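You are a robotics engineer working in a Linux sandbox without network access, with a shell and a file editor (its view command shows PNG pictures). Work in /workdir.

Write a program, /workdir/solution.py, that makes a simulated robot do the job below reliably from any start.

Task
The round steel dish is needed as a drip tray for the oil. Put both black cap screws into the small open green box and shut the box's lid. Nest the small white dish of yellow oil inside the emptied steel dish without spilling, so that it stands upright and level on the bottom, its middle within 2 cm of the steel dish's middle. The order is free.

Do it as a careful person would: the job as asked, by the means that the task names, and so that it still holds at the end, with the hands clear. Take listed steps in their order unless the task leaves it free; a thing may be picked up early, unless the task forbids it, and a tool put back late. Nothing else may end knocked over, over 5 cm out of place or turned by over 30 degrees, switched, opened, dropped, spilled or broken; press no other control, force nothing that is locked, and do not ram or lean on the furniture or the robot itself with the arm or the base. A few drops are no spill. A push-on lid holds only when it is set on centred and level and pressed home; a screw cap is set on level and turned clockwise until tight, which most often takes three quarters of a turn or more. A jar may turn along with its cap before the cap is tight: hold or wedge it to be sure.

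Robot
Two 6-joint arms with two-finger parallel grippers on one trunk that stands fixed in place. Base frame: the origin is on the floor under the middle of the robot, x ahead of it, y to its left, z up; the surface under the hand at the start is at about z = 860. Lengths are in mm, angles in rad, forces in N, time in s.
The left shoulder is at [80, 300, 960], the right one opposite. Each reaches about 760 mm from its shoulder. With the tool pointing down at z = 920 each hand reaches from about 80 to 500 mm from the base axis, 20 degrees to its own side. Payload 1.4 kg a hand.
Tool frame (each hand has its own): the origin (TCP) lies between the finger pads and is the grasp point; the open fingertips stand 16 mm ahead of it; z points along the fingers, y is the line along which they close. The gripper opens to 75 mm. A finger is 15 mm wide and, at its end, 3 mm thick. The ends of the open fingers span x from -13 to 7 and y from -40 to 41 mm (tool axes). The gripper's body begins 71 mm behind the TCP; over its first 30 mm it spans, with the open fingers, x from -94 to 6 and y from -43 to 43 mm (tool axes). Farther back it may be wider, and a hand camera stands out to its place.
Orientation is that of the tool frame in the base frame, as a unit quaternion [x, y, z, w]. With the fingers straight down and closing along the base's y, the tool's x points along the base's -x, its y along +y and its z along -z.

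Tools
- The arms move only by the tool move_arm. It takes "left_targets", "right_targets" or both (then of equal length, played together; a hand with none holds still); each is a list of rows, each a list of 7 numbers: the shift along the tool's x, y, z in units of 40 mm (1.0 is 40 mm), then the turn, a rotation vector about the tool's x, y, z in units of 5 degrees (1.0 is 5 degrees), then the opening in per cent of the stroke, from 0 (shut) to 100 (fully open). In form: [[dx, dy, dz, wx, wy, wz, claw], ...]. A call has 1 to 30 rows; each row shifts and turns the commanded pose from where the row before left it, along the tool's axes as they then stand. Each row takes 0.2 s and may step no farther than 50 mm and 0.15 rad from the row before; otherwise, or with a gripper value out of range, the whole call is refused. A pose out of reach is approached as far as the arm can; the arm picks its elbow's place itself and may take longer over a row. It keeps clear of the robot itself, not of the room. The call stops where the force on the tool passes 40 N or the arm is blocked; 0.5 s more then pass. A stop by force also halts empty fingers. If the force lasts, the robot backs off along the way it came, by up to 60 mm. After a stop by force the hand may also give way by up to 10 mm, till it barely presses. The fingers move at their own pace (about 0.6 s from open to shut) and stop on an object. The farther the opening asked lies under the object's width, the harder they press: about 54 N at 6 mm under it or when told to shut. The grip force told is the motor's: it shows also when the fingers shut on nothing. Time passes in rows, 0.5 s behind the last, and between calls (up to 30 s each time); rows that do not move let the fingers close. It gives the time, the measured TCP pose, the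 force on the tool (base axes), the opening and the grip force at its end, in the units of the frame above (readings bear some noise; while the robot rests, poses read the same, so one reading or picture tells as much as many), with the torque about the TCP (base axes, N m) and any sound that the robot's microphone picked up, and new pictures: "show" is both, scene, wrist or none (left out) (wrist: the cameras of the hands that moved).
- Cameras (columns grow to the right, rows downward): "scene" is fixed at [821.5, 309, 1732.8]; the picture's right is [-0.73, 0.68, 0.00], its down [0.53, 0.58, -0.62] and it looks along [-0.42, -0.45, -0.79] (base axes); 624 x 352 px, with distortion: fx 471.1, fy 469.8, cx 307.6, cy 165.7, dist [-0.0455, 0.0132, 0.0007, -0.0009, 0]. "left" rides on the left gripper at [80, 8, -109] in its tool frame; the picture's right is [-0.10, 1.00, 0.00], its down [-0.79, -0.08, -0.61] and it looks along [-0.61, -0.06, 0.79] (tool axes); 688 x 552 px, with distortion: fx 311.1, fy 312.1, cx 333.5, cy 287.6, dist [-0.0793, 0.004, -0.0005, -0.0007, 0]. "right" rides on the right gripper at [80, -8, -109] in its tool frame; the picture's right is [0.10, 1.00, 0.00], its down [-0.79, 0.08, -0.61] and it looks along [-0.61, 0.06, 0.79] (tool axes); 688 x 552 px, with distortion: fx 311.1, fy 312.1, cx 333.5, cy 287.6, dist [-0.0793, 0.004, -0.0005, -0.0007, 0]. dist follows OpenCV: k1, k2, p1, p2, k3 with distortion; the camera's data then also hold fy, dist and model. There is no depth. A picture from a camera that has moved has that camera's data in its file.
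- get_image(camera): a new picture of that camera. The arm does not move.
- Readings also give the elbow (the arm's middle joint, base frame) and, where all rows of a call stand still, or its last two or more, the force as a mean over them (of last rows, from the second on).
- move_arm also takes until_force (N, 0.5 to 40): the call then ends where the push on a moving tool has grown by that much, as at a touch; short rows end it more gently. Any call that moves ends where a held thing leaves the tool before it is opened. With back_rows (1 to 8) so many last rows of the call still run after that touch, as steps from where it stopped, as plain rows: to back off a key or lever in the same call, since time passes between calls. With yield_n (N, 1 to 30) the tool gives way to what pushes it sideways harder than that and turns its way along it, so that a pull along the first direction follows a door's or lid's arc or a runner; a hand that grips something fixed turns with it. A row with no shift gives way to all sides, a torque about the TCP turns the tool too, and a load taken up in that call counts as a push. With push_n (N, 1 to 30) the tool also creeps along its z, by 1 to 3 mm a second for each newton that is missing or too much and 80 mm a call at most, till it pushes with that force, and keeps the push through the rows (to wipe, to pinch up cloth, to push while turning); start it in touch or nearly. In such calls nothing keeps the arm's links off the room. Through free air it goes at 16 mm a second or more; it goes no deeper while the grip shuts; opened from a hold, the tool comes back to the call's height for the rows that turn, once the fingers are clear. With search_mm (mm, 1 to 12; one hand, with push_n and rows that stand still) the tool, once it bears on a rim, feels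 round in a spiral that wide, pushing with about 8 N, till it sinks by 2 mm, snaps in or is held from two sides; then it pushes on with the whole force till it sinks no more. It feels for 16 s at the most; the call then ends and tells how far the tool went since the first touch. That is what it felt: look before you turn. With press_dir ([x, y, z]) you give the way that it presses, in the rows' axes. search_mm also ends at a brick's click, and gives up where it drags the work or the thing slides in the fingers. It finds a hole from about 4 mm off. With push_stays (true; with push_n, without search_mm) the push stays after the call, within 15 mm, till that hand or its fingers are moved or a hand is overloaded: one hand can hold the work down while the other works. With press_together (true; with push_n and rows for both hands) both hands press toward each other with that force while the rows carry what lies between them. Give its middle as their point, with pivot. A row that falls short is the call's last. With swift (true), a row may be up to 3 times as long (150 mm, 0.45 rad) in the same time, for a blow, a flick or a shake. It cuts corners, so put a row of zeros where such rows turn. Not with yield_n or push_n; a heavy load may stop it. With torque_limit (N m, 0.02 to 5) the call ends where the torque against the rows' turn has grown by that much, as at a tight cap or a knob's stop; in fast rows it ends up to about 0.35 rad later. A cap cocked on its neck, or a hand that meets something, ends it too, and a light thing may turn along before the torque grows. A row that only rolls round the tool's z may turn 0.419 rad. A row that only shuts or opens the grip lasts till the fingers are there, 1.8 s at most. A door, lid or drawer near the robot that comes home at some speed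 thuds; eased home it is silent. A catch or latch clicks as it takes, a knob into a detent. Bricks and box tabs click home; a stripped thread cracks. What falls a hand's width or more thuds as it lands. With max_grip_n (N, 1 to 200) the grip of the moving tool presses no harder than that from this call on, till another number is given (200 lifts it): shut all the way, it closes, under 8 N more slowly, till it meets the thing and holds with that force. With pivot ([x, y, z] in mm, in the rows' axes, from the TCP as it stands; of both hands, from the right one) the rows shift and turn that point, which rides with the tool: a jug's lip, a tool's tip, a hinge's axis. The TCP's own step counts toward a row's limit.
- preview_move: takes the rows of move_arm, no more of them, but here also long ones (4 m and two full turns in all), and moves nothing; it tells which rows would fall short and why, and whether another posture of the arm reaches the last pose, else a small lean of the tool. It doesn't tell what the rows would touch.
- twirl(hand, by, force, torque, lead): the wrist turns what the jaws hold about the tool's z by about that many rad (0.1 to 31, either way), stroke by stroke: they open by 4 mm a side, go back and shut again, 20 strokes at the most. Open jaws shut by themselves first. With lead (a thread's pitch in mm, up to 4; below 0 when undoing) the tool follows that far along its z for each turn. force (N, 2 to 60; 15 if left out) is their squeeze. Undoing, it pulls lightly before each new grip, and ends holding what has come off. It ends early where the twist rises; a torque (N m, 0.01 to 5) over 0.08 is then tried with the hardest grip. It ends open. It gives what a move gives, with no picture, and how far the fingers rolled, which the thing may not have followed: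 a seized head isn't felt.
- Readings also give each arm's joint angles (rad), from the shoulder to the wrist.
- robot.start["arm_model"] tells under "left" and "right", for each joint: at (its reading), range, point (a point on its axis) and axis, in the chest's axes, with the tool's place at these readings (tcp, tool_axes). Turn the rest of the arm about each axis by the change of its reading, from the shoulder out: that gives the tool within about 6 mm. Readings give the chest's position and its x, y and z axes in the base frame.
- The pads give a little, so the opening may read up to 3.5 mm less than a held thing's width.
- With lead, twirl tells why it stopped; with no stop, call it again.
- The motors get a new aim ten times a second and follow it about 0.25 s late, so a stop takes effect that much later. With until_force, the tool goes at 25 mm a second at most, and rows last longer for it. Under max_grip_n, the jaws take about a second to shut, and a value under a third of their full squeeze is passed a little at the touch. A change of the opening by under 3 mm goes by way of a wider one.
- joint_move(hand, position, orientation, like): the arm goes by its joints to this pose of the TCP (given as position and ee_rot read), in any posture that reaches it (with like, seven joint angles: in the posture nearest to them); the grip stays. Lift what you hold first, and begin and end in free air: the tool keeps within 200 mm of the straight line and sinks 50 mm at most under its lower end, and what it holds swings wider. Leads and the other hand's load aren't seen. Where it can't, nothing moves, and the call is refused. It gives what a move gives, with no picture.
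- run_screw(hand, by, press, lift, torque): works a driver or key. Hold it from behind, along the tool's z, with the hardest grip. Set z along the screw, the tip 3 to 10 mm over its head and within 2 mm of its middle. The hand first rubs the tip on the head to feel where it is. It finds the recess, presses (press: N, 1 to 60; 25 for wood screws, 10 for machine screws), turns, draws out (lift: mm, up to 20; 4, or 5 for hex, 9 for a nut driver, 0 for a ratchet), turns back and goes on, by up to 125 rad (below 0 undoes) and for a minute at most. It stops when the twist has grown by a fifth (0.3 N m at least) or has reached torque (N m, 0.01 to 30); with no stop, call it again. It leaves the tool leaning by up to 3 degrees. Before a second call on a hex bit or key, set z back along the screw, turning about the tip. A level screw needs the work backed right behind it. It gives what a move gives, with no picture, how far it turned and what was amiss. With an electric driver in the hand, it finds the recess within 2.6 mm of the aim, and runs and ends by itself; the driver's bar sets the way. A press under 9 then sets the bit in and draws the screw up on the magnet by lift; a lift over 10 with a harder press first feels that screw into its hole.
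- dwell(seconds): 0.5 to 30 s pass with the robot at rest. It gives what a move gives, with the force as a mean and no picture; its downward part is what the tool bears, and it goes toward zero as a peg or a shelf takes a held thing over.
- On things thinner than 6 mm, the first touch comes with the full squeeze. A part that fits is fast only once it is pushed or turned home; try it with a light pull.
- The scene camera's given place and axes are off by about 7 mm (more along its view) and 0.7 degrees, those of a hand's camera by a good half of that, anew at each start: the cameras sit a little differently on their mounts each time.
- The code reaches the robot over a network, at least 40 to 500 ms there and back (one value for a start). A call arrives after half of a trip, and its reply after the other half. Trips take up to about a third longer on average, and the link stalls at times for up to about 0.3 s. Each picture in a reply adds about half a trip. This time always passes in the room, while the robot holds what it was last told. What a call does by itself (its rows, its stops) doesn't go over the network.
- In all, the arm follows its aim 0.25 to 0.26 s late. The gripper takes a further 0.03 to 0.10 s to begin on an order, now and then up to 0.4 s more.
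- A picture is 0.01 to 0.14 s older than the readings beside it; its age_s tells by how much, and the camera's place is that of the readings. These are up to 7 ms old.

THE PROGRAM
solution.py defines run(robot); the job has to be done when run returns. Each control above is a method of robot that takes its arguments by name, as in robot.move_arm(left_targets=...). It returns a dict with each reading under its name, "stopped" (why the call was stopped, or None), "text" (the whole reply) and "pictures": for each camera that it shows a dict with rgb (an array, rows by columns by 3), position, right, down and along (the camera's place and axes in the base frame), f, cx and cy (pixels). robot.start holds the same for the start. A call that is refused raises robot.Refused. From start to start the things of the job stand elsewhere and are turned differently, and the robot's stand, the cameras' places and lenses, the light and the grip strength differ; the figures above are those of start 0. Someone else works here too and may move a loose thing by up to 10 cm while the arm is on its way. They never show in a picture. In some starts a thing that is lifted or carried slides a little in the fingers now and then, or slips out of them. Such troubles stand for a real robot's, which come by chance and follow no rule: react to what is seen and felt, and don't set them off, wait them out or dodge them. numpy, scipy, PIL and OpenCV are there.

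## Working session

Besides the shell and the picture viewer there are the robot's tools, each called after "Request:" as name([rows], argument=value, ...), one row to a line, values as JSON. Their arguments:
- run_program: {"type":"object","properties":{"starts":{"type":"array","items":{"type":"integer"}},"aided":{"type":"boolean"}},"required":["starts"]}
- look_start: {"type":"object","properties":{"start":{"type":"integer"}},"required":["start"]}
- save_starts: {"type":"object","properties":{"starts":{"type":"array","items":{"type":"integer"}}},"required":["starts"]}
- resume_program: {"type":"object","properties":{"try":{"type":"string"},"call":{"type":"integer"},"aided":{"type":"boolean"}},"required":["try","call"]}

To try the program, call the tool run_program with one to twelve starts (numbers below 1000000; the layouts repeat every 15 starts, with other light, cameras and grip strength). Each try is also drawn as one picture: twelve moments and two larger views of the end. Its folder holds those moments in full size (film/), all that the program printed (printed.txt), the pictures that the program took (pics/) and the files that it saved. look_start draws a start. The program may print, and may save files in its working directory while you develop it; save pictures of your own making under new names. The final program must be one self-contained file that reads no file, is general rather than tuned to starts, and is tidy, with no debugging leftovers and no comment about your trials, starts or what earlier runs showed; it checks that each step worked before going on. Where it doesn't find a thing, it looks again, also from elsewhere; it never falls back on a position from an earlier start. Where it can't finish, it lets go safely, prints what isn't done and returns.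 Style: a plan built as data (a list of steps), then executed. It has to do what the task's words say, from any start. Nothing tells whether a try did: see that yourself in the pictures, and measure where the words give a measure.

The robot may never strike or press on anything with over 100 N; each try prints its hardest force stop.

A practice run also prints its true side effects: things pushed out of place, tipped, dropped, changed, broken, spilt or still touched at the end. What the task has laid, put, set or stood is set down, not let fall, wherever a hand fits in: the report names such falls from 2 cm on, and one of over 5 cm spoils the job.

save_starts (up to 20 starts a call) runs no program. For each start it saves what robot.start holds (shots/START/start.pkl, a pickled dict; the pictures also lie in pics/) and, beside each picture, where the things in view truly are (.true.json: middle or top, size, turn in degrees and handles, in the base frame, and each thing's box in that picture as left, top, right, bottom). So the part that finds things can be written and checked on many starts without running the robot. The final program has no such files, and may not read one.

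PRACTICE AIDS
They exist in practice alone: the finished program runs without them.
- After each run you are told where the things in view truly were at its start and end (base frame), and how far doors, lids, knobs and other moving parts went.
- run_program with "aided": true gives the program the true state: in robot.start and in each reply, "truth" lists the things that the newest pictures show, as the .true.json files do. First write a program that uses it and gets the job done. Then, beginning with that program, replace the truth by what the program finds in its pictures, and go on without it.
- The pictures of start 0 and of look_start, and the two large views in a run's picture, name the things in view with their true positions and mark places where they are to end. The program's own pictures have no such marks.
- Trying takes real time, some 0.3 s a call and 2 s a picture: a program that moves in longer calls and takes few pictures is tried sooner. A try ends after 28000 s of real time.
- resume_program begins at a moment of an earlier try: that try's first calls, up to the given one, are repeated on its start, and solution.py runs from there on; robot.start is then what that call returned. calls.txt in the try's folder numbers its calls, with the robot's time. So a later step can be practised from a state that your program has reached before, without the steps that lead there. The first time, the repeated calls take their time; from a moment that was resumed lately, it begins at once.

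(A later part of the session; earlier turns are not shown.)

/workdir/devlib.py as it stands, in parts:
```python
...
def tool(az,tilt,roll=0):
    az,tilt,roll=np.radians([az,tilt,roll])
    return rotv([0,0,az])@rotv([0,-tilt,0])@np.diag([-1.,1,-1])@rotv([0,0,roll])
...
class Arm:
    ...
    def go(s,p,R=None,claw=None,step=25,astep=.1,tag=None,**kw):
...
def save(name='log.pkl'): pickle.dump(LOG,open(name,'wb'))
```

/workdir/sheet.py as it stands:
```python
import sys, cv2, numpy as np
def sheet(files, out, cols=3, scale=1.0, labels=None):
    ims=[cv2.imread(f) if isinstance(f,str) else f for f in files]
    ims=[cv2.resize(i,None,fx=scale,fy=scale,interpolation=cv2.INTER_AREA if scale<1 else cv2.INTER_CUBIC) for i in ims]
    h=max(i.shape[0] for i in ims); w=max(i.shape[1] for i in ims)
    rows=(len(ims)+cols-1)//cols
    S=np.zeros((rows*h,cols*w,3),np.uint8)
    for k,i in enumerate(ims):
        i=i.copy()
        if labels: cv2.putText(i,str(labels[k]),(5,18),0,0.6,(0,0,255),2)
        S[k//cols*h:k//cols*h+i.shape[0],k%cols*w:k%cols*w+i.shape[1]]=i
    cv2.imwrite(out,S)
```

View /workdir/pics/a.png

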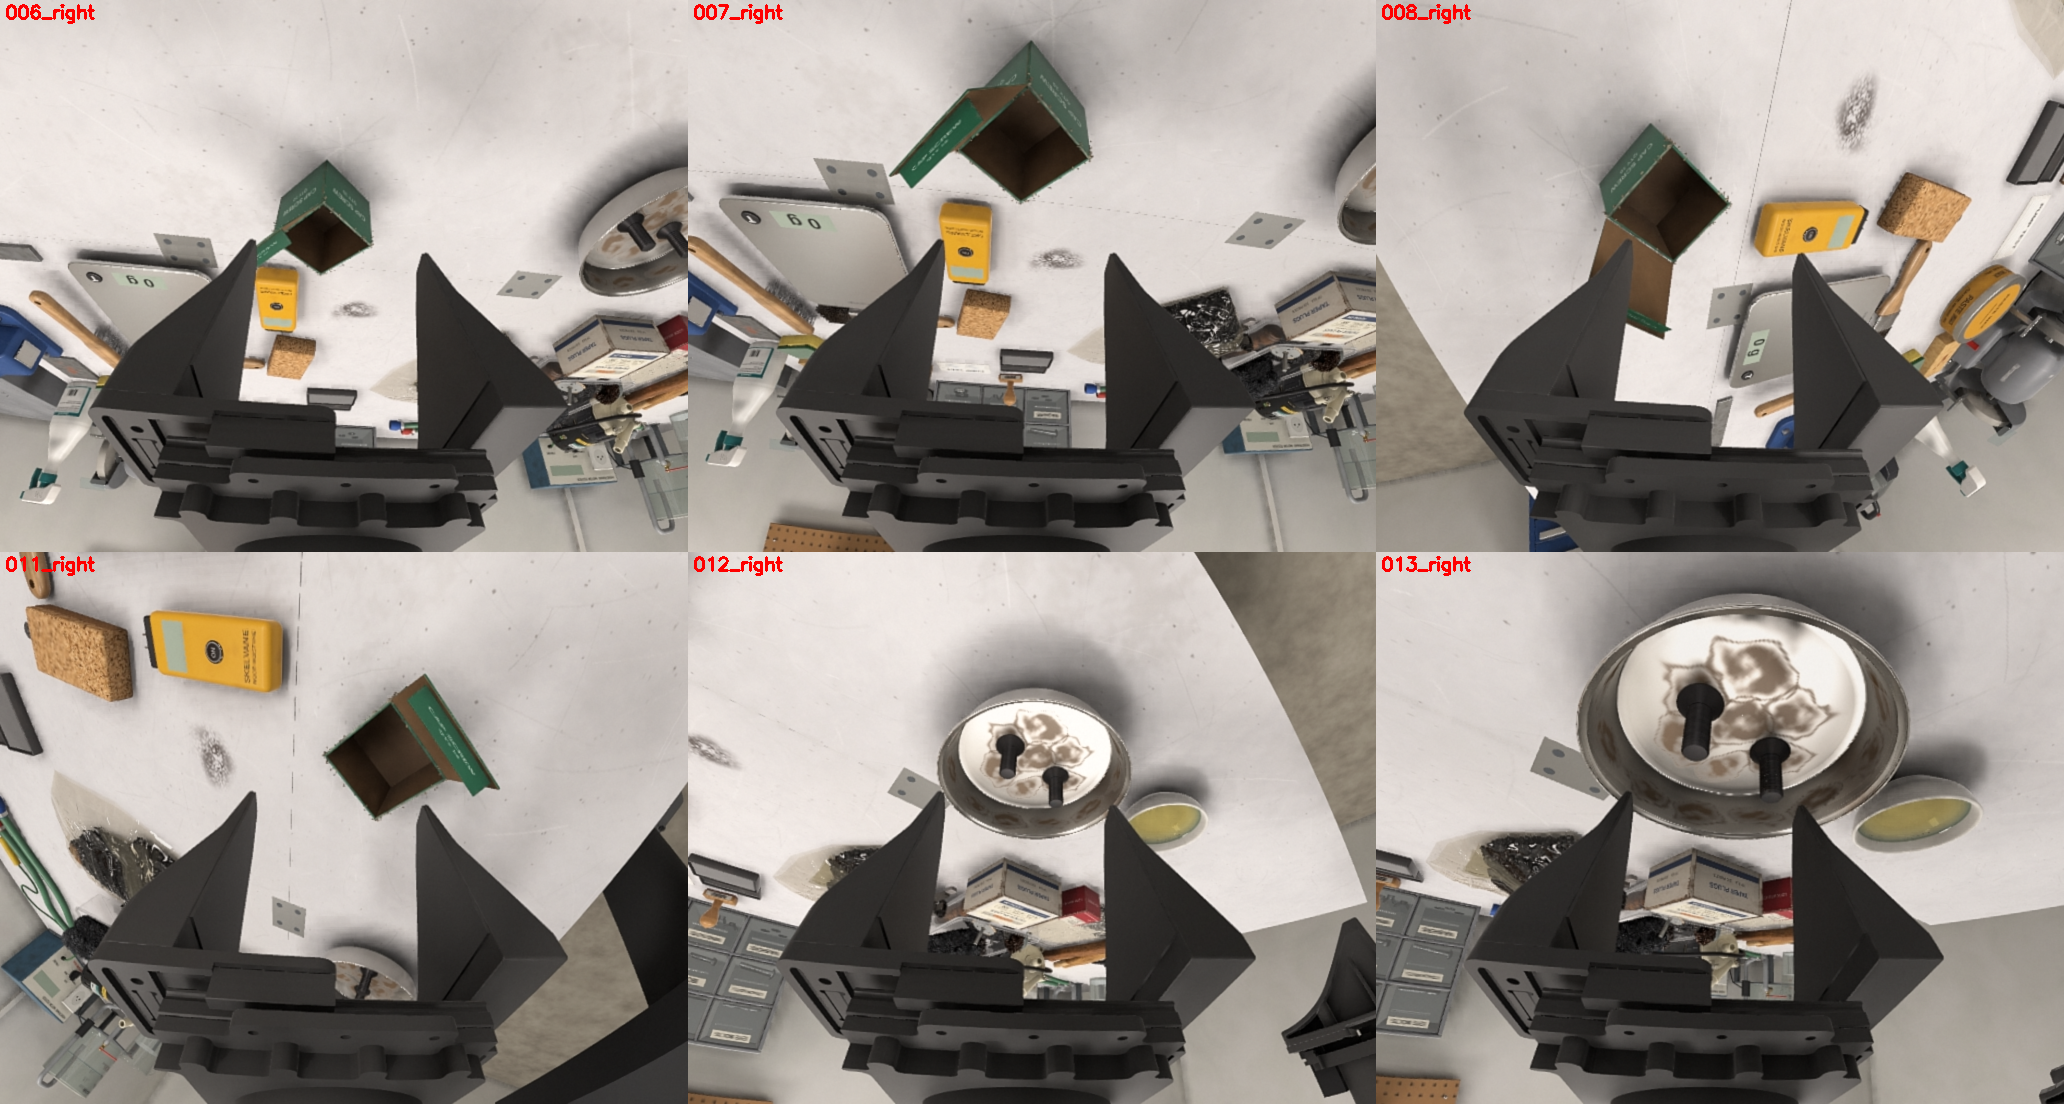

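View /workdir/pics/b.png

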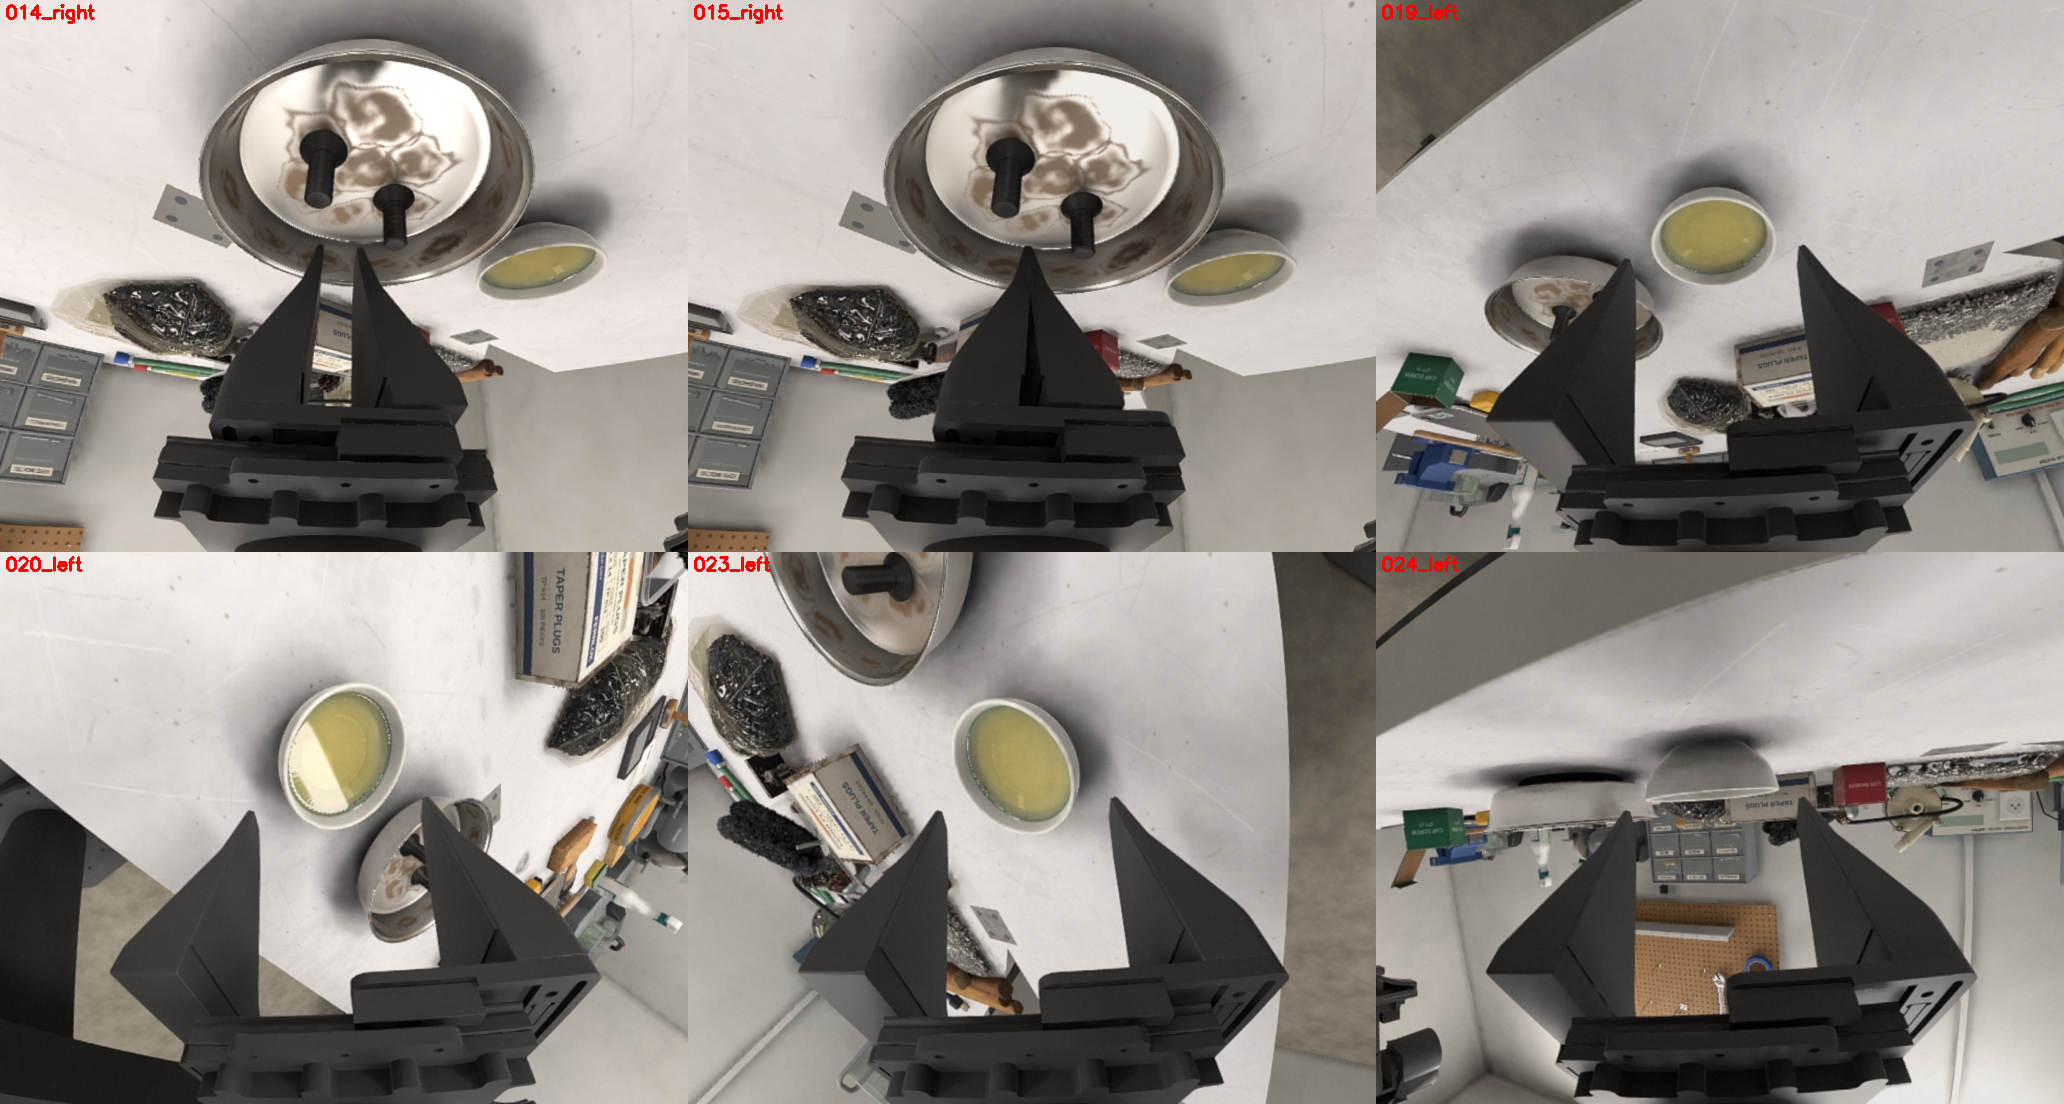

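View /workdir/runs/002_start0/film.png

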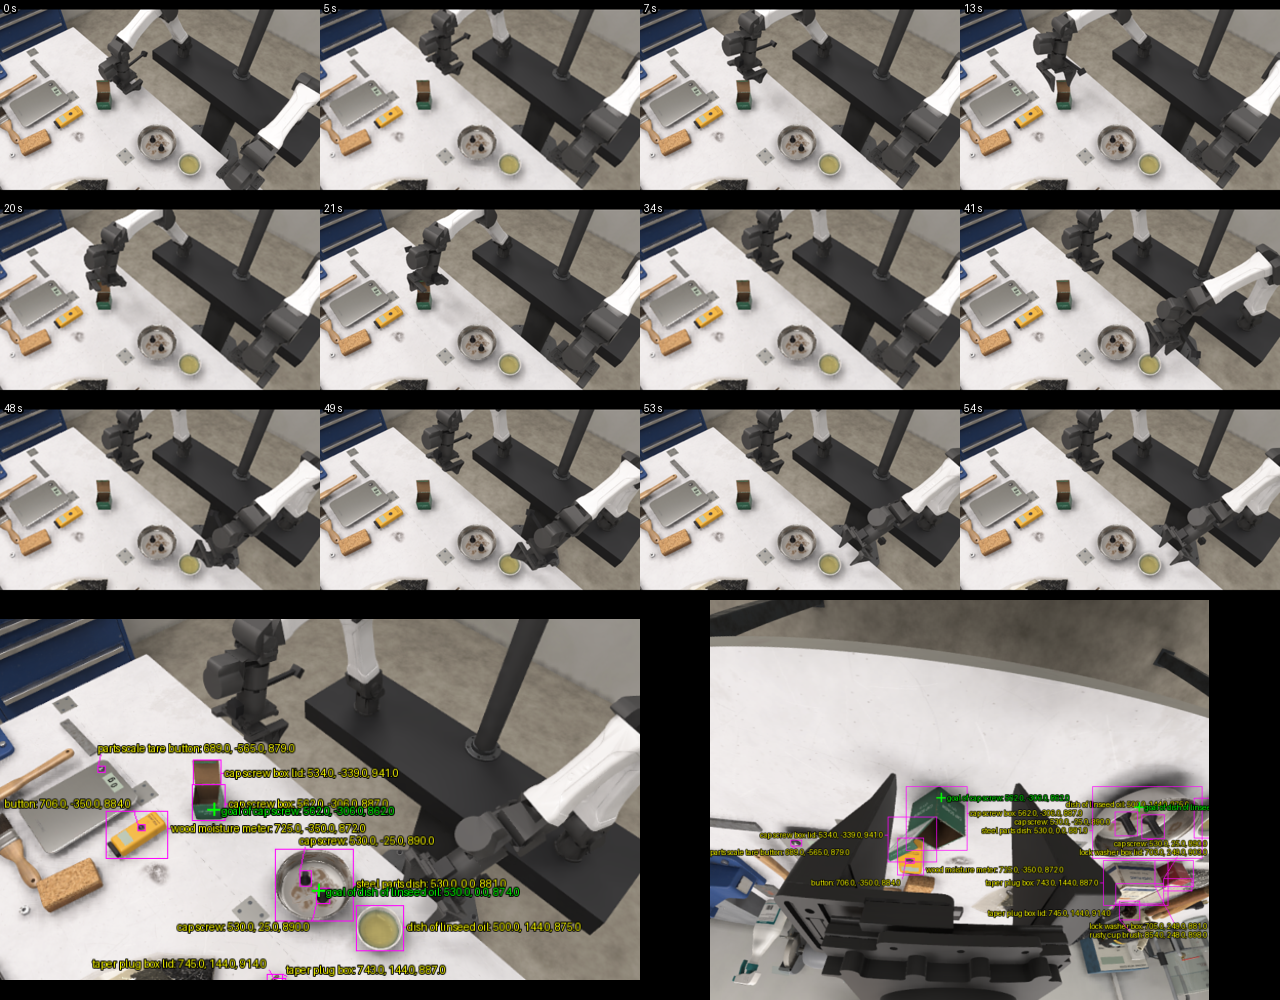

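```bash
cd /workdir; python3 -c "
from sheet import *
d='runs/002_start0/pics/'
def c(n,x,y,w=200,h=150,s=4): return cv2.resize(cv2.getRectSubPix(cv2.imread(d+n+'.png'),(w,h),(x,y)),None,fx=s,fy=s,interpolation=cv2.INTER_CUBIC)
sheet([c('024_left',335,220),c('023_left',330,215),c('007_right',305,120,228,171,3.5),c('011_right',410,195),c('013_right',350,190),c('024_left',160,260)],'pics/a.png',2,1)
"
```

```text
(no output)
```

View /workdir/pics/a.png

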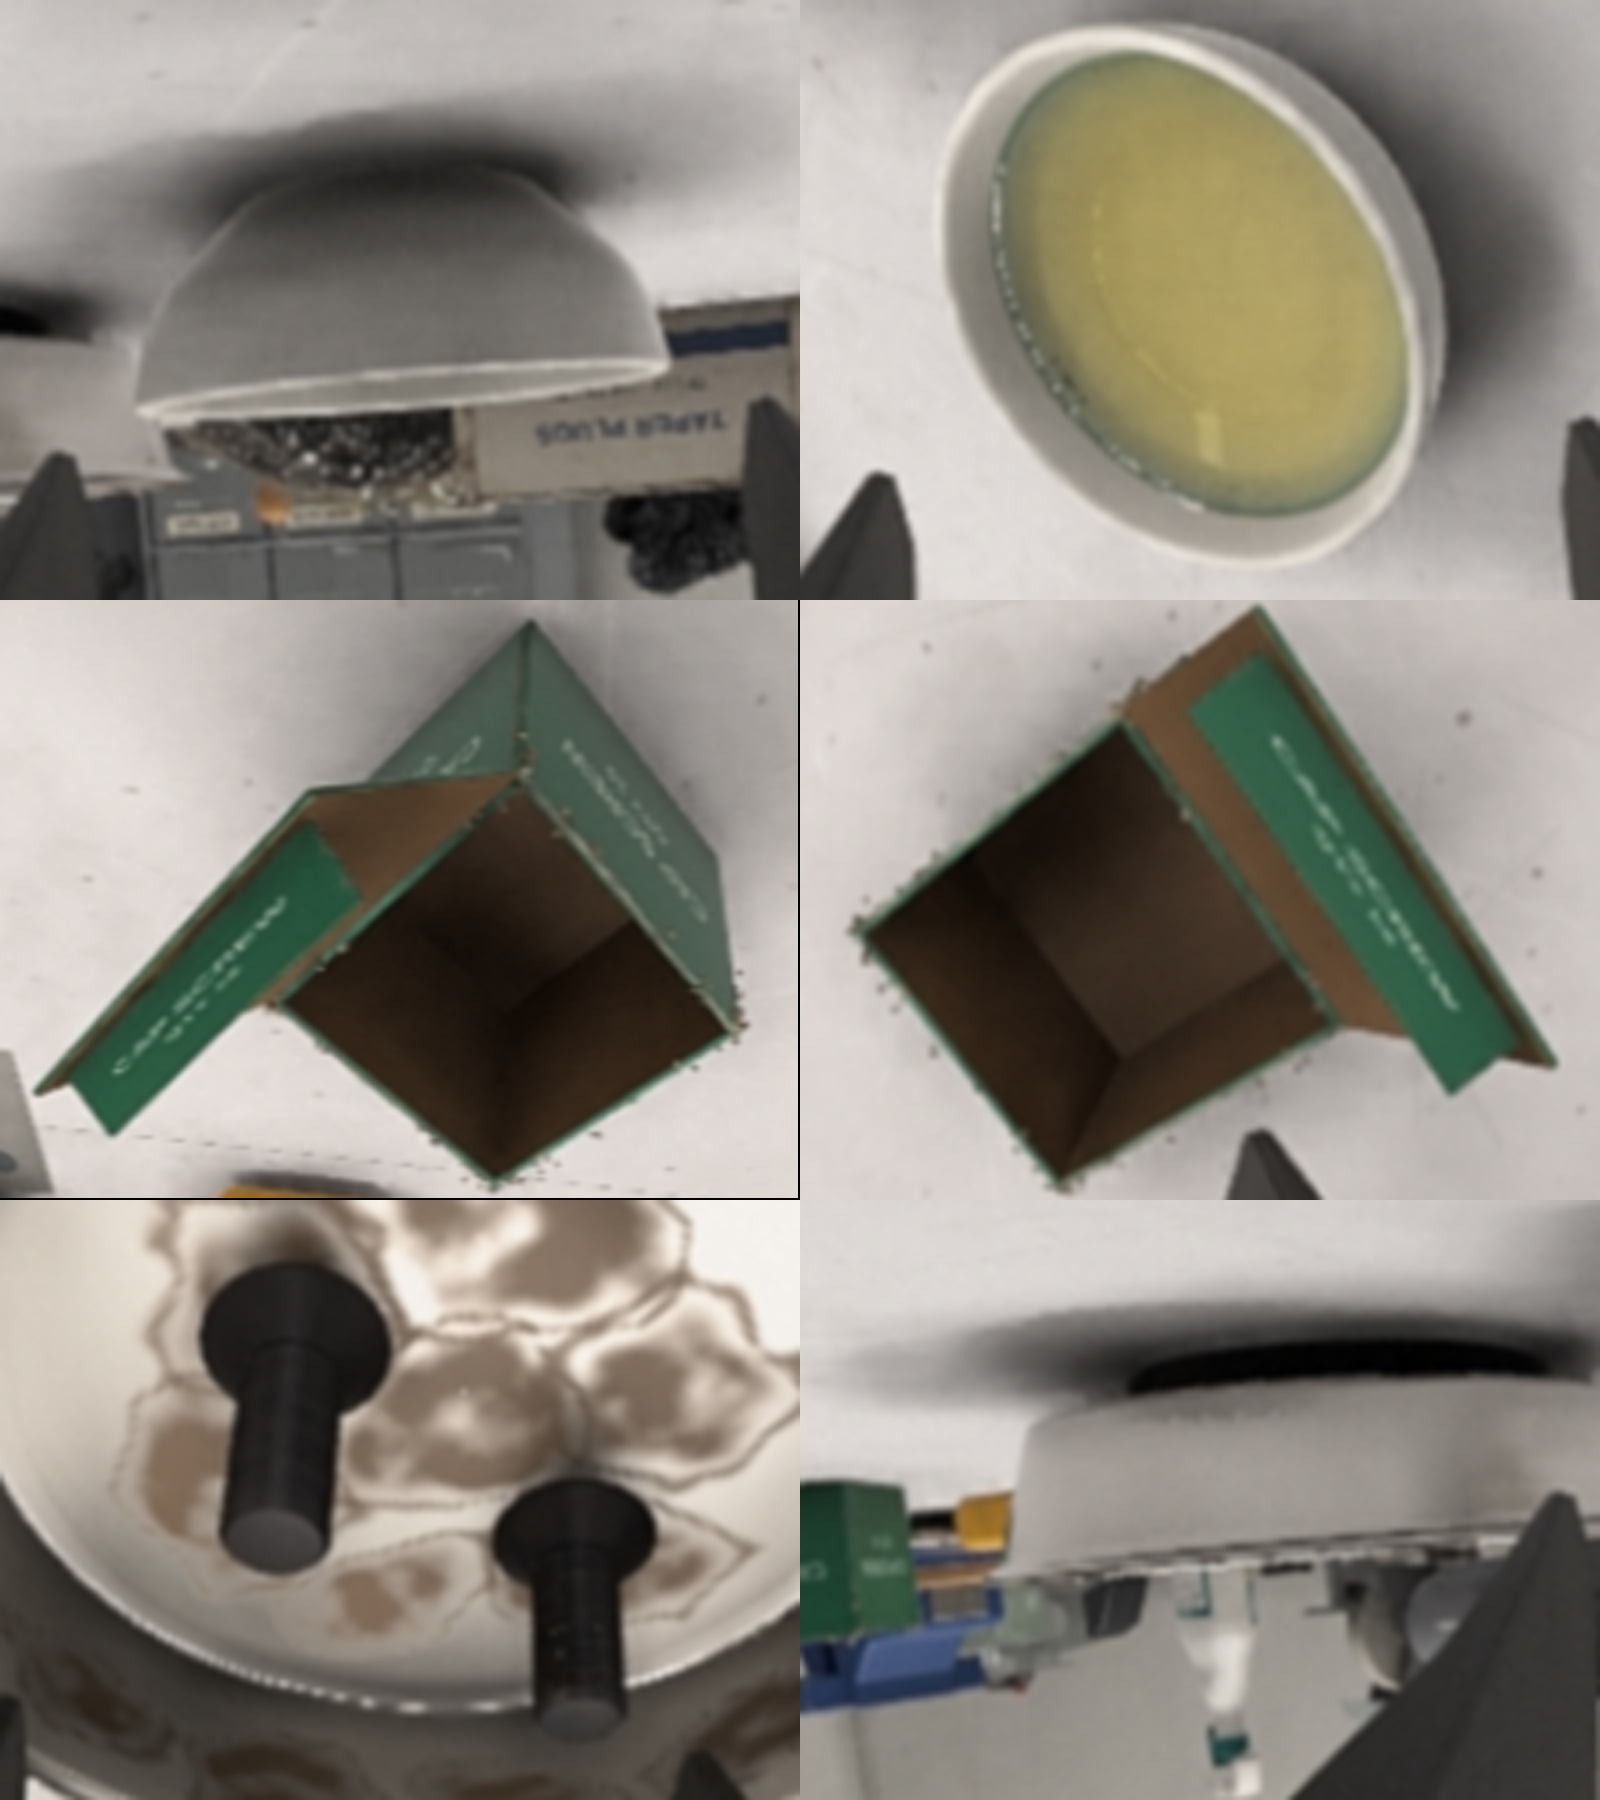

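```bash
cd /workdir; cat > t1.py <<'E'
import pickle,numpy as np,cv2
from devlib import *
np.set_printoptions(suppress=True,precision=2,linewidth=200)
def proj(pic,P):
    M=np.array([pic['right'],pic['down'],pic['along']]); X=(P-pic['position'])@M.T
    K=np.array([[pic['f'],0,pic['cx']],[0,pic['fy'],pic['cy']],[0,0,1]])
    return cv2.projectPoints(X,np.zeros(3),np.zeros(3),K,pic['dist'])[0][:,0]
for side in('right','left'):
  for i in range(20):
    s=pickle.load(open(f'shots/{i}/start.pkl','rb')); pic=s['pictures'][side]
    p=np.array(s[side+'_position']);R=Rot.from_quat(s[side+'_ee_rot']).as_matrix()
    c=R.T@(pic['position']-p)
    tips=proj(pic,np.array([[7,-39,16],[7,39,16.]])@R.T+p)
    g=cv2.GaussianBlur(pic['rgb'].mean(2),(0,0),1)
    out=[]
    for u,v in tips:
        u,v=int(u),int(v); w=g[v-25:v+40,u-30:u+30]; m=w<0.5*np.median(w[:10])
        r=np.argmax(m.any(1)); out.append((u-30+np.nonzero(m[r+1])[0].mean(),v-25+r))
    print(side,i,c,R.T@pic['along'],pic['f'],pic['cx'],pic['cy'],pic['dist'][:1],tips.ravel(),(np.array(out)-tips).ravel())
E
python3 t1.py
cat > solution.py <<'E'
import sys,os
sys.path.insert(0,'/workdir')
from devlib import *
def run(robot):
    R=Arm(robot,'right'); L=Arm(robot,'left')
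    R.go(R.p+[0,0,110],tool(0,10),tag='up')
    L.go(L.p+[0,0,110],tool(0,10),tag='up')
    R.go([400,-60,1000],tool(0,10),claw=50,tag='pose')
    L.go([380,100,1050],tool(-90,30),tag='see',show='both')
    L.go([380,110,1010],tool(-90,45),tag='see',show='both')
    R.go([400,-60,1000],tool(0,10,-90),claw=50,tag='pose')
    L.go([380,110,1010],tool(-90,45),tag='see',show='both')
    R.go([400,-60,1000],tool(0,10,90),claw=50,tag='pose')
    L.go([380,110,1010],tool(-90,45),tag='see',show='both')
    R.go([400,-60,1000],tool(0,10,90),claw=0,tag='pose')
    L.go([380,110,1010],tool(-90,45),tag='see',show='both')
    R.go([400,-60,1000],tool(0,10,90),claw=100,tag='pose')
    L.go([380,110,1010],tool(-90,45),tag='see',show='both')
    save()
E
```

```text
right 0 [  80.35   -7.75 -109.04] [-0.61  0.06  0.79] 311.1 333.5 287.6 [-0.08] [250.53 241.5  417.09 255.46] [ 0.97 -1.5   7.91 -1.46]
right 1 [  80.22   -8.19 -108.86] [-0.61  0.06  0.79] 311.1 333.5 287.6 [-0.08] [250.86 240.87 417.59 255.16] [-1.36 -0.87 -2.59 -2.16]
right 2 [  79.93   -8.03 -108.96] [-0.61  0.06  0.79] 311.1 333.5 287.6 [-0.08] [250.35 241.16 417.2  255.09] [   nan -25.16  -1.2    3.91]
right 3 [  80.5    -7.87 -108.74] [-0.61  0.06  0.79] 311.1 333.5 287.6 [-0.08] [250.33 241.15 417.05 255.36] [ 5.17 -4.15  6.45 -3.36]
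right 4 [  80.33   -7.81 -108.98] [-0.61  0.06  0.79] 311.1 333.5 287.6 [-0.08] [250.06 240.9  416.67 255.14] [ 1.44 12.1   0.33 10.86]
right 5 [  80.07   -7.75 -108.88] [-0.61  0.06  0.79] 311.1 333.5 287.6 [-0.08] [250.72 241.11 417.56 255.36] [1.28 5.89 0.44 5.64]
right 6 [  80.1    -7.82 -108.87] [-0.61  0.06  0.79] 311.1 333.5 287.6 [-0.08] [249.96 241.16 416.78 255.52] [-0.96  6.84  7.72  7.48]
right 7 [  80.03   -8.01 -109.07] [-0.61  0.06  0.79] 311.1 333.5 287.6 [-0.08] [250.73 241.02 417.37 255.44] [-3.23  0.98  5.13  1.56]
right 8 [  80.12   -7.65 -109.  ] [-0.61  0.06  0.79] 311.1 333.5 287.6 [-0.08] [249.59 240.86 416.32 255.22] [-3.09  4.14  8.68  1.78]
right 9 [  80.48   -7.93 -108.74] [-0.61  0.06  0.79] 311.1 333.5 287.6 [-0.08] [251.1  241.04 417.81 255.4 ] [ 0.4  -2.04  0.69 -3.4 ]
right 10 [  79.97   -7.85 -108.88] [-0.61  0.06  0.79] 311.1 333.5 287.6 [-0.08] [250.35 240.95 417.24 255.24] [14.15 12.05  5.76 11.76]
right 11 [  79.85   -7.95 -109.13] [-0.61  0.06  0.79] 311.1 333.5 287.6 [-0.08] [250.78 239.61 417.58 253.65] [-13.78   9.39 -10.08   9.35]
right 12 [  80.02   -7.75 -108.79] [-0.61  0.06  0.79] 311.1 333.5 287.6 [-0.08] [249.96 240.61 416.93 255.02] [ 0.54  3.39 -4.43  2.98]
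right 13 [  79.78   -7.56 -108.78] [-0.61  0.06  0.79] 311.1 333.5 287.6 [-0.08] [249.55 240.47 416.73 254.69] [   nan -25.47  19.27   6.31]
right 14 [  79.77   -7.68 -108.95] [-0.61  0.06  0.79] 311.1 333.5 287.6 [-0.08] [249.73 240.05 416.74 254.48] [ 0.77 12.95 -7.24 11.52]
right 15 [  80.     -7.86 -108.44] [-0.61  0.06  0.79] 311.1 333.5 287.6 [-0.08] [250.05 240.59 417.35 255.08] [-2.55  0.41 -0.35 -0.08]
right 16 [  80.11   -8.05 -108.9 ] [-0.61  0.06  0.79] 311.1 333.5 287.6 [-0.08] [250.33 240.2  417.11 254.67] [9.67 3.8  3.89 2.33]
right 17 [  80.11   -8.08 -108.99] [-0.61  0.06  0.79] 311.1 333.5 287.6 [-0.08] [251.29 241.22 417.96 255.58] [   nan -25.22  -6.96   3.42]
right 18 [  80.28   -7.69 -108.91] [-0.61  0.06  0.79] 311.1 333.5 287.6 [-0.08] [250.45 240.82 417.18 254.89] [13.55  0.18  8.82  0.11]
right 19 [  79.96   -8.37 -108.85] [-0.61  0.06  0.79] 311.1 333.5 287.6 [-0.08] [250.71 241.18 417.6  255.18] [4.79 0.82 0.4  0.82]
left 0 [  79.04    7.75 -108.74] [-0.61 -0.06  0.79] 311.1 333.5 287.6 [-0.08] [249.62 253.2  417.33 238.79] [0.38 5.8  9.17 7.21]
left 1 [  80.99    8.02 -108.77] [-0.61 -0.06  0.79] 311.1 333.5 287.6 [-0.08] [249.63 256.56 415.95 242.55] [-2.13 -6.56  2.05 -6.55]
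left 2 [  78.87    6.85 -108.76] [-0.61 -0.06  0.79] 311.1 333.5 287.6 [-0.08] [251.29 253.33 419.17 239.1 ] [-0.79 -4.33  2.33 -5.1 ]
left 3 [  81.4     8.09 -108.41] [-0.61 -0.06  0.79] 311.1 333.5 287.6 [-0.08] [249.78 257.16 416.17 242.78] [4.22 8.84 8.83 8.22]
left 4 [  79.05    8.69 -108.94] [-0.61 -0.06  0.79] 311.1 333.5 287.6 [-0.08] [247.54 253.84 414.88 239.71] [  nan 19.16   nan  4.29]
left 5 [  80.72    6.91 -108.88] [-0.61 -0.06  0.79] 311.1 333.5 287.6 [-0.08] [252.75 256.45 419.25 242.2 ] [ -5.25   0.55 -13.75   2.8 ]
left 6 [  79.3     7.37 -108.33] [-0.61 -0.06  0.79] 311.1 333.5 287.6 [-0.08] [250.08 253.77 418.04 239.48] [ 5.92  0.23 -4.04  1.52]
left 7 [  81.19    7.72 -108.79] [-0.61 -0.06  0.79] 311.1 333.5 287.6 [-0.08] [250.6  258.13 416.74 244.2 ] [-3.1  -6.13 -1.24 -7.2 ]
left 8 [  80.47    6.55 -108.86] [-0.61 -0.06  0.79] 311.1 333.5 287.6 [-0.08] [252.33 255.92 419.06 241.71] [ 1.17  9.08  2.44 10.29]
left 9 [  80.42    9.1  -108.63] [-0.61 -0.06  0.79] 311.1 333.5 287.6 [-0.08] [247.48 256.56 414.1  242.09] [-0.48 -7.56  6.9  -7.09]
left 10 [  80.52    9.03 -108.88] [-0.61 -0.06  0.79] 311.1 333.5 287.6 [-0.08] [247.81 256.37 414.19 242.3 ] [-2.81  0.63 -5.69  0.7 ]
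left 11 [  78.97    8.2  -108.67] [-0.61 -0.06  0.79] 311.1 333.5 287.6 [-0.08] [248.38 252.61 416.12 237.76] [-0.88  4.39  3.88  6.24]
left 12 [  79.36    7.09 -108.93] [-0.61 -0.06  0.79] 311.1 333.5 287.6 [-0.08] [251.38 253.41 418.77 239.36] [-0.88 14.59  4.73 14.64]
left 13 [  80.02    6.19 -108.94] [-0.61 -0.06  0.79] 311.1 333.5 287.6 [-0.08] [252.99 255.6  419.93 241.23] [-6.49  7.4  -8.93  8.77]
left 14 [  79.95    6.45 -108.64] [-0.61 -0.06  0.79] 311.1 333.5 287.6 [-0.08] [252.25 254.85 419.58 240.76] [10.75 -0.85  8.92 -0.76]
left 15 [  81.56    6.73 -108.54] [-0.61 -0.06  0.79] 311.1 333.5 287.6 [-0.08] [252.7  257.34 419.04 243.49] [ 3.3   7.66 -1.54  7.51]
left 16 [  81.23    8.12 -108.95] [-0.61 -0.06  0.79] 311.1 333.5 287.6 [-0.08] [250.54 256.96 416.54 243.25] [ 1.46 -2.96  3.46 -3.25]
left 17 [  80.69    9.16 -108.63] [-0.61 -0.06  0.79] 311.1 333.5 287.6 [-0.08] [248.62 256.28 415.14 242.36] [6.38 0.72 5.36 1.64]
left 18 [  79.1     8.13 -108.67] [-0.61 -0.06  0.79] 311.1 333.5 287.6 [-0.08] [249.09 253.02 416.74 238.3 ] [-3.09  8.98 -7.24  8.7 ]
left 19 [  78.9     8.12 -108.69] [-0.61 -0.06  0.79] 311.1 333.5 287.6 [-0.08] [248.44 253.19 416.21 238.81] [  0.06  13.81    nan -25.81]/workdir/t1.py:18: RuntimeWarning: Mean of empty slice.
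  r=np.argmax(m.any(1)); out.append((u-30+np.nonzero(m[r+1])[0].mean(),v-25+r))
numpy/_core/_methods.py:144: RuntimeWarning: invalid value encountered in scalar divide
  ret = ret.dtype.type(ret / rcount)
```

Request:
run_program(starts=[13], aided=true)

```text
start 13: the program ran to its end; ended at 32 s after 14 calls; force stops 0; side effects: none; picture: runs/003_start13/film.png
truly, at the start (base frame, mm): cap screw middle [580.0, -25.0, 890.0], turned -90.0 degrees; cap screw box top [618.0, -303.0, 862.0], turned 167.0 degrees; cap screw middle [580.0, -75.0, 890.0], turned -90.0 degrees; cap screw box lid middle [628.0, -261.0, 941.0], turned to 120.0 degrees (shut 0.0, open 150.0); dish of linseed oil middle [621.0, 248.0, 875.0], turned 50.0 degrees; parts dish top [580.0, -50.0, 874.0], turned -90.0 degrees; cap screw box middle [618.0, -303.0, 887.0], turned 167.0 degrees; steel parts dish middle [580.0, -50.0, 881.0], turned -90.0 degrees; lock washer box lid middle [753.0, 199.0, 903.0], turned to -0.0 degrees (shut 0.0, open 150.0); lock washer box middle [755.0, 199.0, 881.0], turned -100.0 degrees; button middle [756.0, -400.0, 884.0], slid to -0.0 (shut 0.0, open 2.0); wood moisture meter middle [775.0, -400.0, 872.0], turned -90.0 degrees; taper plug box middle [793.0, 94.0, 887.0], turned -91.0 degrees; taper plug box lid middle [795.0, 94.0, 914.0], turned to -0.0 degrees (shut 0.0, open 150.0)
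truly, at the end (base frame, mm): cap screw middle [580.0, -25.0, 890.0], turned -90.0 degrees; cap screw box top [618.0, -303.0, 862.0], turned 167.0 degrees; cap screw middle [580.0, -75.0, 890.0], turned -90.0 degrees; cap screw box lid middle [628.0, -261.0, 941.0], turned to 120.0 degrees (shut 0.0, open 150.0); dish of linseed oil middle [621.0, 248.0, 875.0], turned 50.0 degrees; parts dish top [580.0, -50.0, 874.0], turned -90.0 degrees; steel parts dish middle [580.0, -50.0, 881.0], turned -90.0 degrees; cap screw box middle [618.0, -303.0, 887.0], turned 167.0 degrees; lock washer box lid middle [753.0, 199.0, 903.0], turned to -0.0 degrees (shut 0.0, open 150.0); lock washer box middle [755.0, 199.0, 881.0], turned -100.0 degrees; taper plug box lid middle [795.0, 94.0, 914.0], turned to -0.0 degrees (shut 0.0, open 150.0); taper plug box middle [793.0, 94.0, 887.0], turned -91.0 degrees
truly, parts that move: cap screw box lid turns from 0 (shut) to 150 (open) degrees: 120 at the start, 120 to 120 on the way, 120 at the end; lock washer box lid turns from 0 (shut) to 150 (open) degrees: -0 at the start, -0 to -0 on the way, -0 at the end; button slides from 0 (shut) to 2 (open) mm: -0 at the start, -0 to -0 on the way, -0 at the end; taper plug box lid turns from 0 (shut) to 150 (open) degrees: -0 at the start, -0 to -0 on the way, -0 at the end
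up right t 1.7 cmd [ 393.3 -301.6  994.2] err [-0.6 -0.7 -6. ] [-0.4  0.5  0.1] F [-3.6, 0.4, -5.1] w 75.0 None
up left t 3.5 cmd [398.  299.4 995.5] err [-0.7 -0.1 -6.8] [ 0.3  1.1 -0.3] F [-4.6, -0.5, -4.6] w 75.0 None
pose right t 6.4 cmd [ 400.  -60. 1000.] err [-0.1 -0.8  1.3] [0.6 0.  0.2] F [-6.2, -4.4, -3.9] w 38.0 None
see left t 10.6 cmd [ 380.  100. 1050.] err [-0.5  2.9  1.3] [ 0.5 -0.3  0.3] F [-5.2, 1.3, -3.4] w 75.0 None
see left t 12.3 cmd [ 380.  110. 1010.] err [ 0.1 -0.9 -1.7] [ 0.5  0.6 -0.1] F [6.2, -2.1, 2.4] w 75.0 None
pose right t 16.6 cmd [ 400.  -60. 1000.] err [ 1.1  0.2 -3.8] [-0.1  0.5 -0.2] F [7.1, 5.6, 3.0] w 38.0 None
see left t 17.6 cmd [ 380.  110. 1010.] err [-0.1 -0.8 -1.5] [ 0.5  0.5 -0.1] F [3.0, -1.0, 1.4] w 75.0 None
pose right t 25.9 cmd [ 400.  -60. 1000.] err [ 2.3 -1.9 -3.2] [-0.8  0.6  3.6] F [2.7, 2.1, 1.9] w 38.0 None
see left t 26.9 cmd [ 380.  110. 1010.] err [-0.3 -0.6 -1.5] [ 0.5  0.5 -0.1] F [2.3, -1.0, 1.4] w 75.0 None
pose right t 28.4 cmd [ 400.  -60. 1000.] err [ 2.3 -1.9 -2.5] [-0.7  0.5  3.6] F [3.5, 2.5, 1.2] w 0.0 None
see left t 29.4 cmd [ 380.  110. 1010.] err [-0.3 -0.5 -1.5] [ 0.5  0.5 -0.1] F [2.5, -1.2, 1.3] w 75.0 None
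pose right t 31.0 cmd [ 400.  -60. 1000.] err [ 1.9 -1.9 -2.6] [-0.7  0.3  3.6] F [3.0, 2.2, 0.7] w 74.4 None
see left t 32.0 cmd [ 380.  110. 1010.] err [-0.3 -0.5 -1.6] [ 0.5  0.5 -0.1] F [2.2, -1.5, 0.5] w 75.0 None
```

```bash
cd /workdir; python3 -c "
from sheet import *
import glob
f=sorted(glob.glob('runs/003_start13/pics/*left.png'))[1:]
sheet([cv2.rotate((255*(cv2.imread(i)/255.)**0.6).astype(np.uint8),cv2.ROTATE_180) for i in f],'pics/a.png',3,1,[i[-12:] for i in f])
"
```

```text
(no output)
```

View /workdir/pics/a.png

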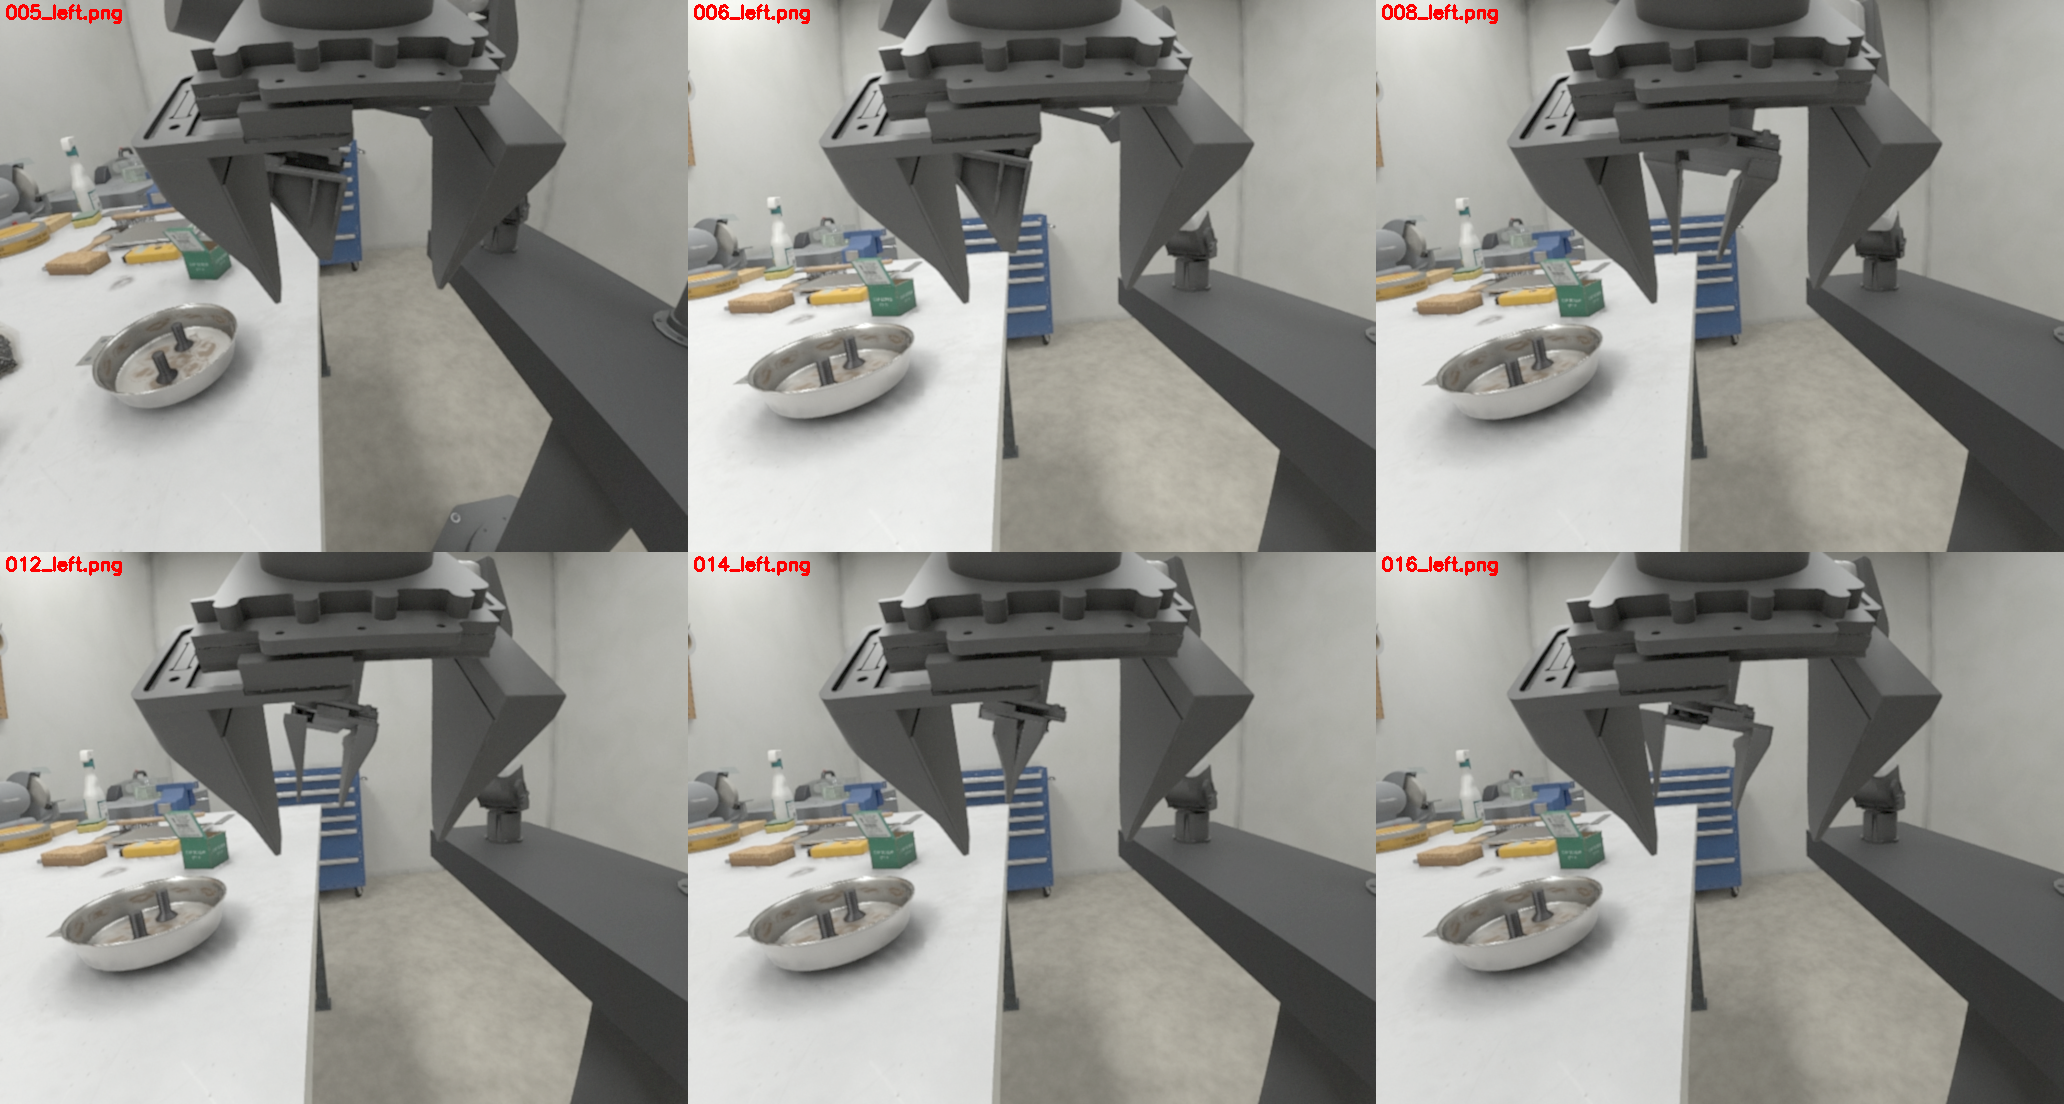

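```bash
cd /workdir; cat >> sheet.py <<'E'
def zoom(f,x0,y0,x1,y1,s,gamma=1.0,grid=20):
    im=cv2.imread(f) if isinstance(f,str) else f
    im=(255*(im/255.)**gamma).astype(np.uint8)
    z=cv2.resize(im[y0:y1,x0:x1],None,fx=s,fy=s,interpolation=cv2.INTER_CUBIC)
    if grid:
        for x in range(-(-x0//grid)*grid,x1,grid):
            X=int((x-x0+.5)*s); cv2.line(z,(X,0),(X,8),(0,0,255)); cv2.putText(z,str(x),(X-12,20),0,.4,(0,0,255))
            for y in range(-(-y0//grid)*grid,y1,grid): cv2.circle(z,(X,int((y-y0+.5)*s)),1,(0,0,255),-1)
        for y in range(-(-y0//grid)*grid,y1,grid):
            Y=int((y-y0+.5)*s); cv2.putText(z,str(y),(0,Y+4),0,.4,(0,0,255))
    return z
E
python3 -c "
from sheet import *
d='runs/002_start0/pics/'
sheet([zoom(d+'008_right.png',80,225,580,475,3,.6),zoom(d+'014_right.png',80,225,580,475,3,.6)],'pics/a.png',1)
d='runs/003_start13/pics/'
sheet([zoom(d+'006_left.png',330,280,450,440,5,.6,10),zoom(d+'008_left.png',280,280,430,440,5,.6,10)],'pics/b.png',2)
"
```

```text
(no output)
```

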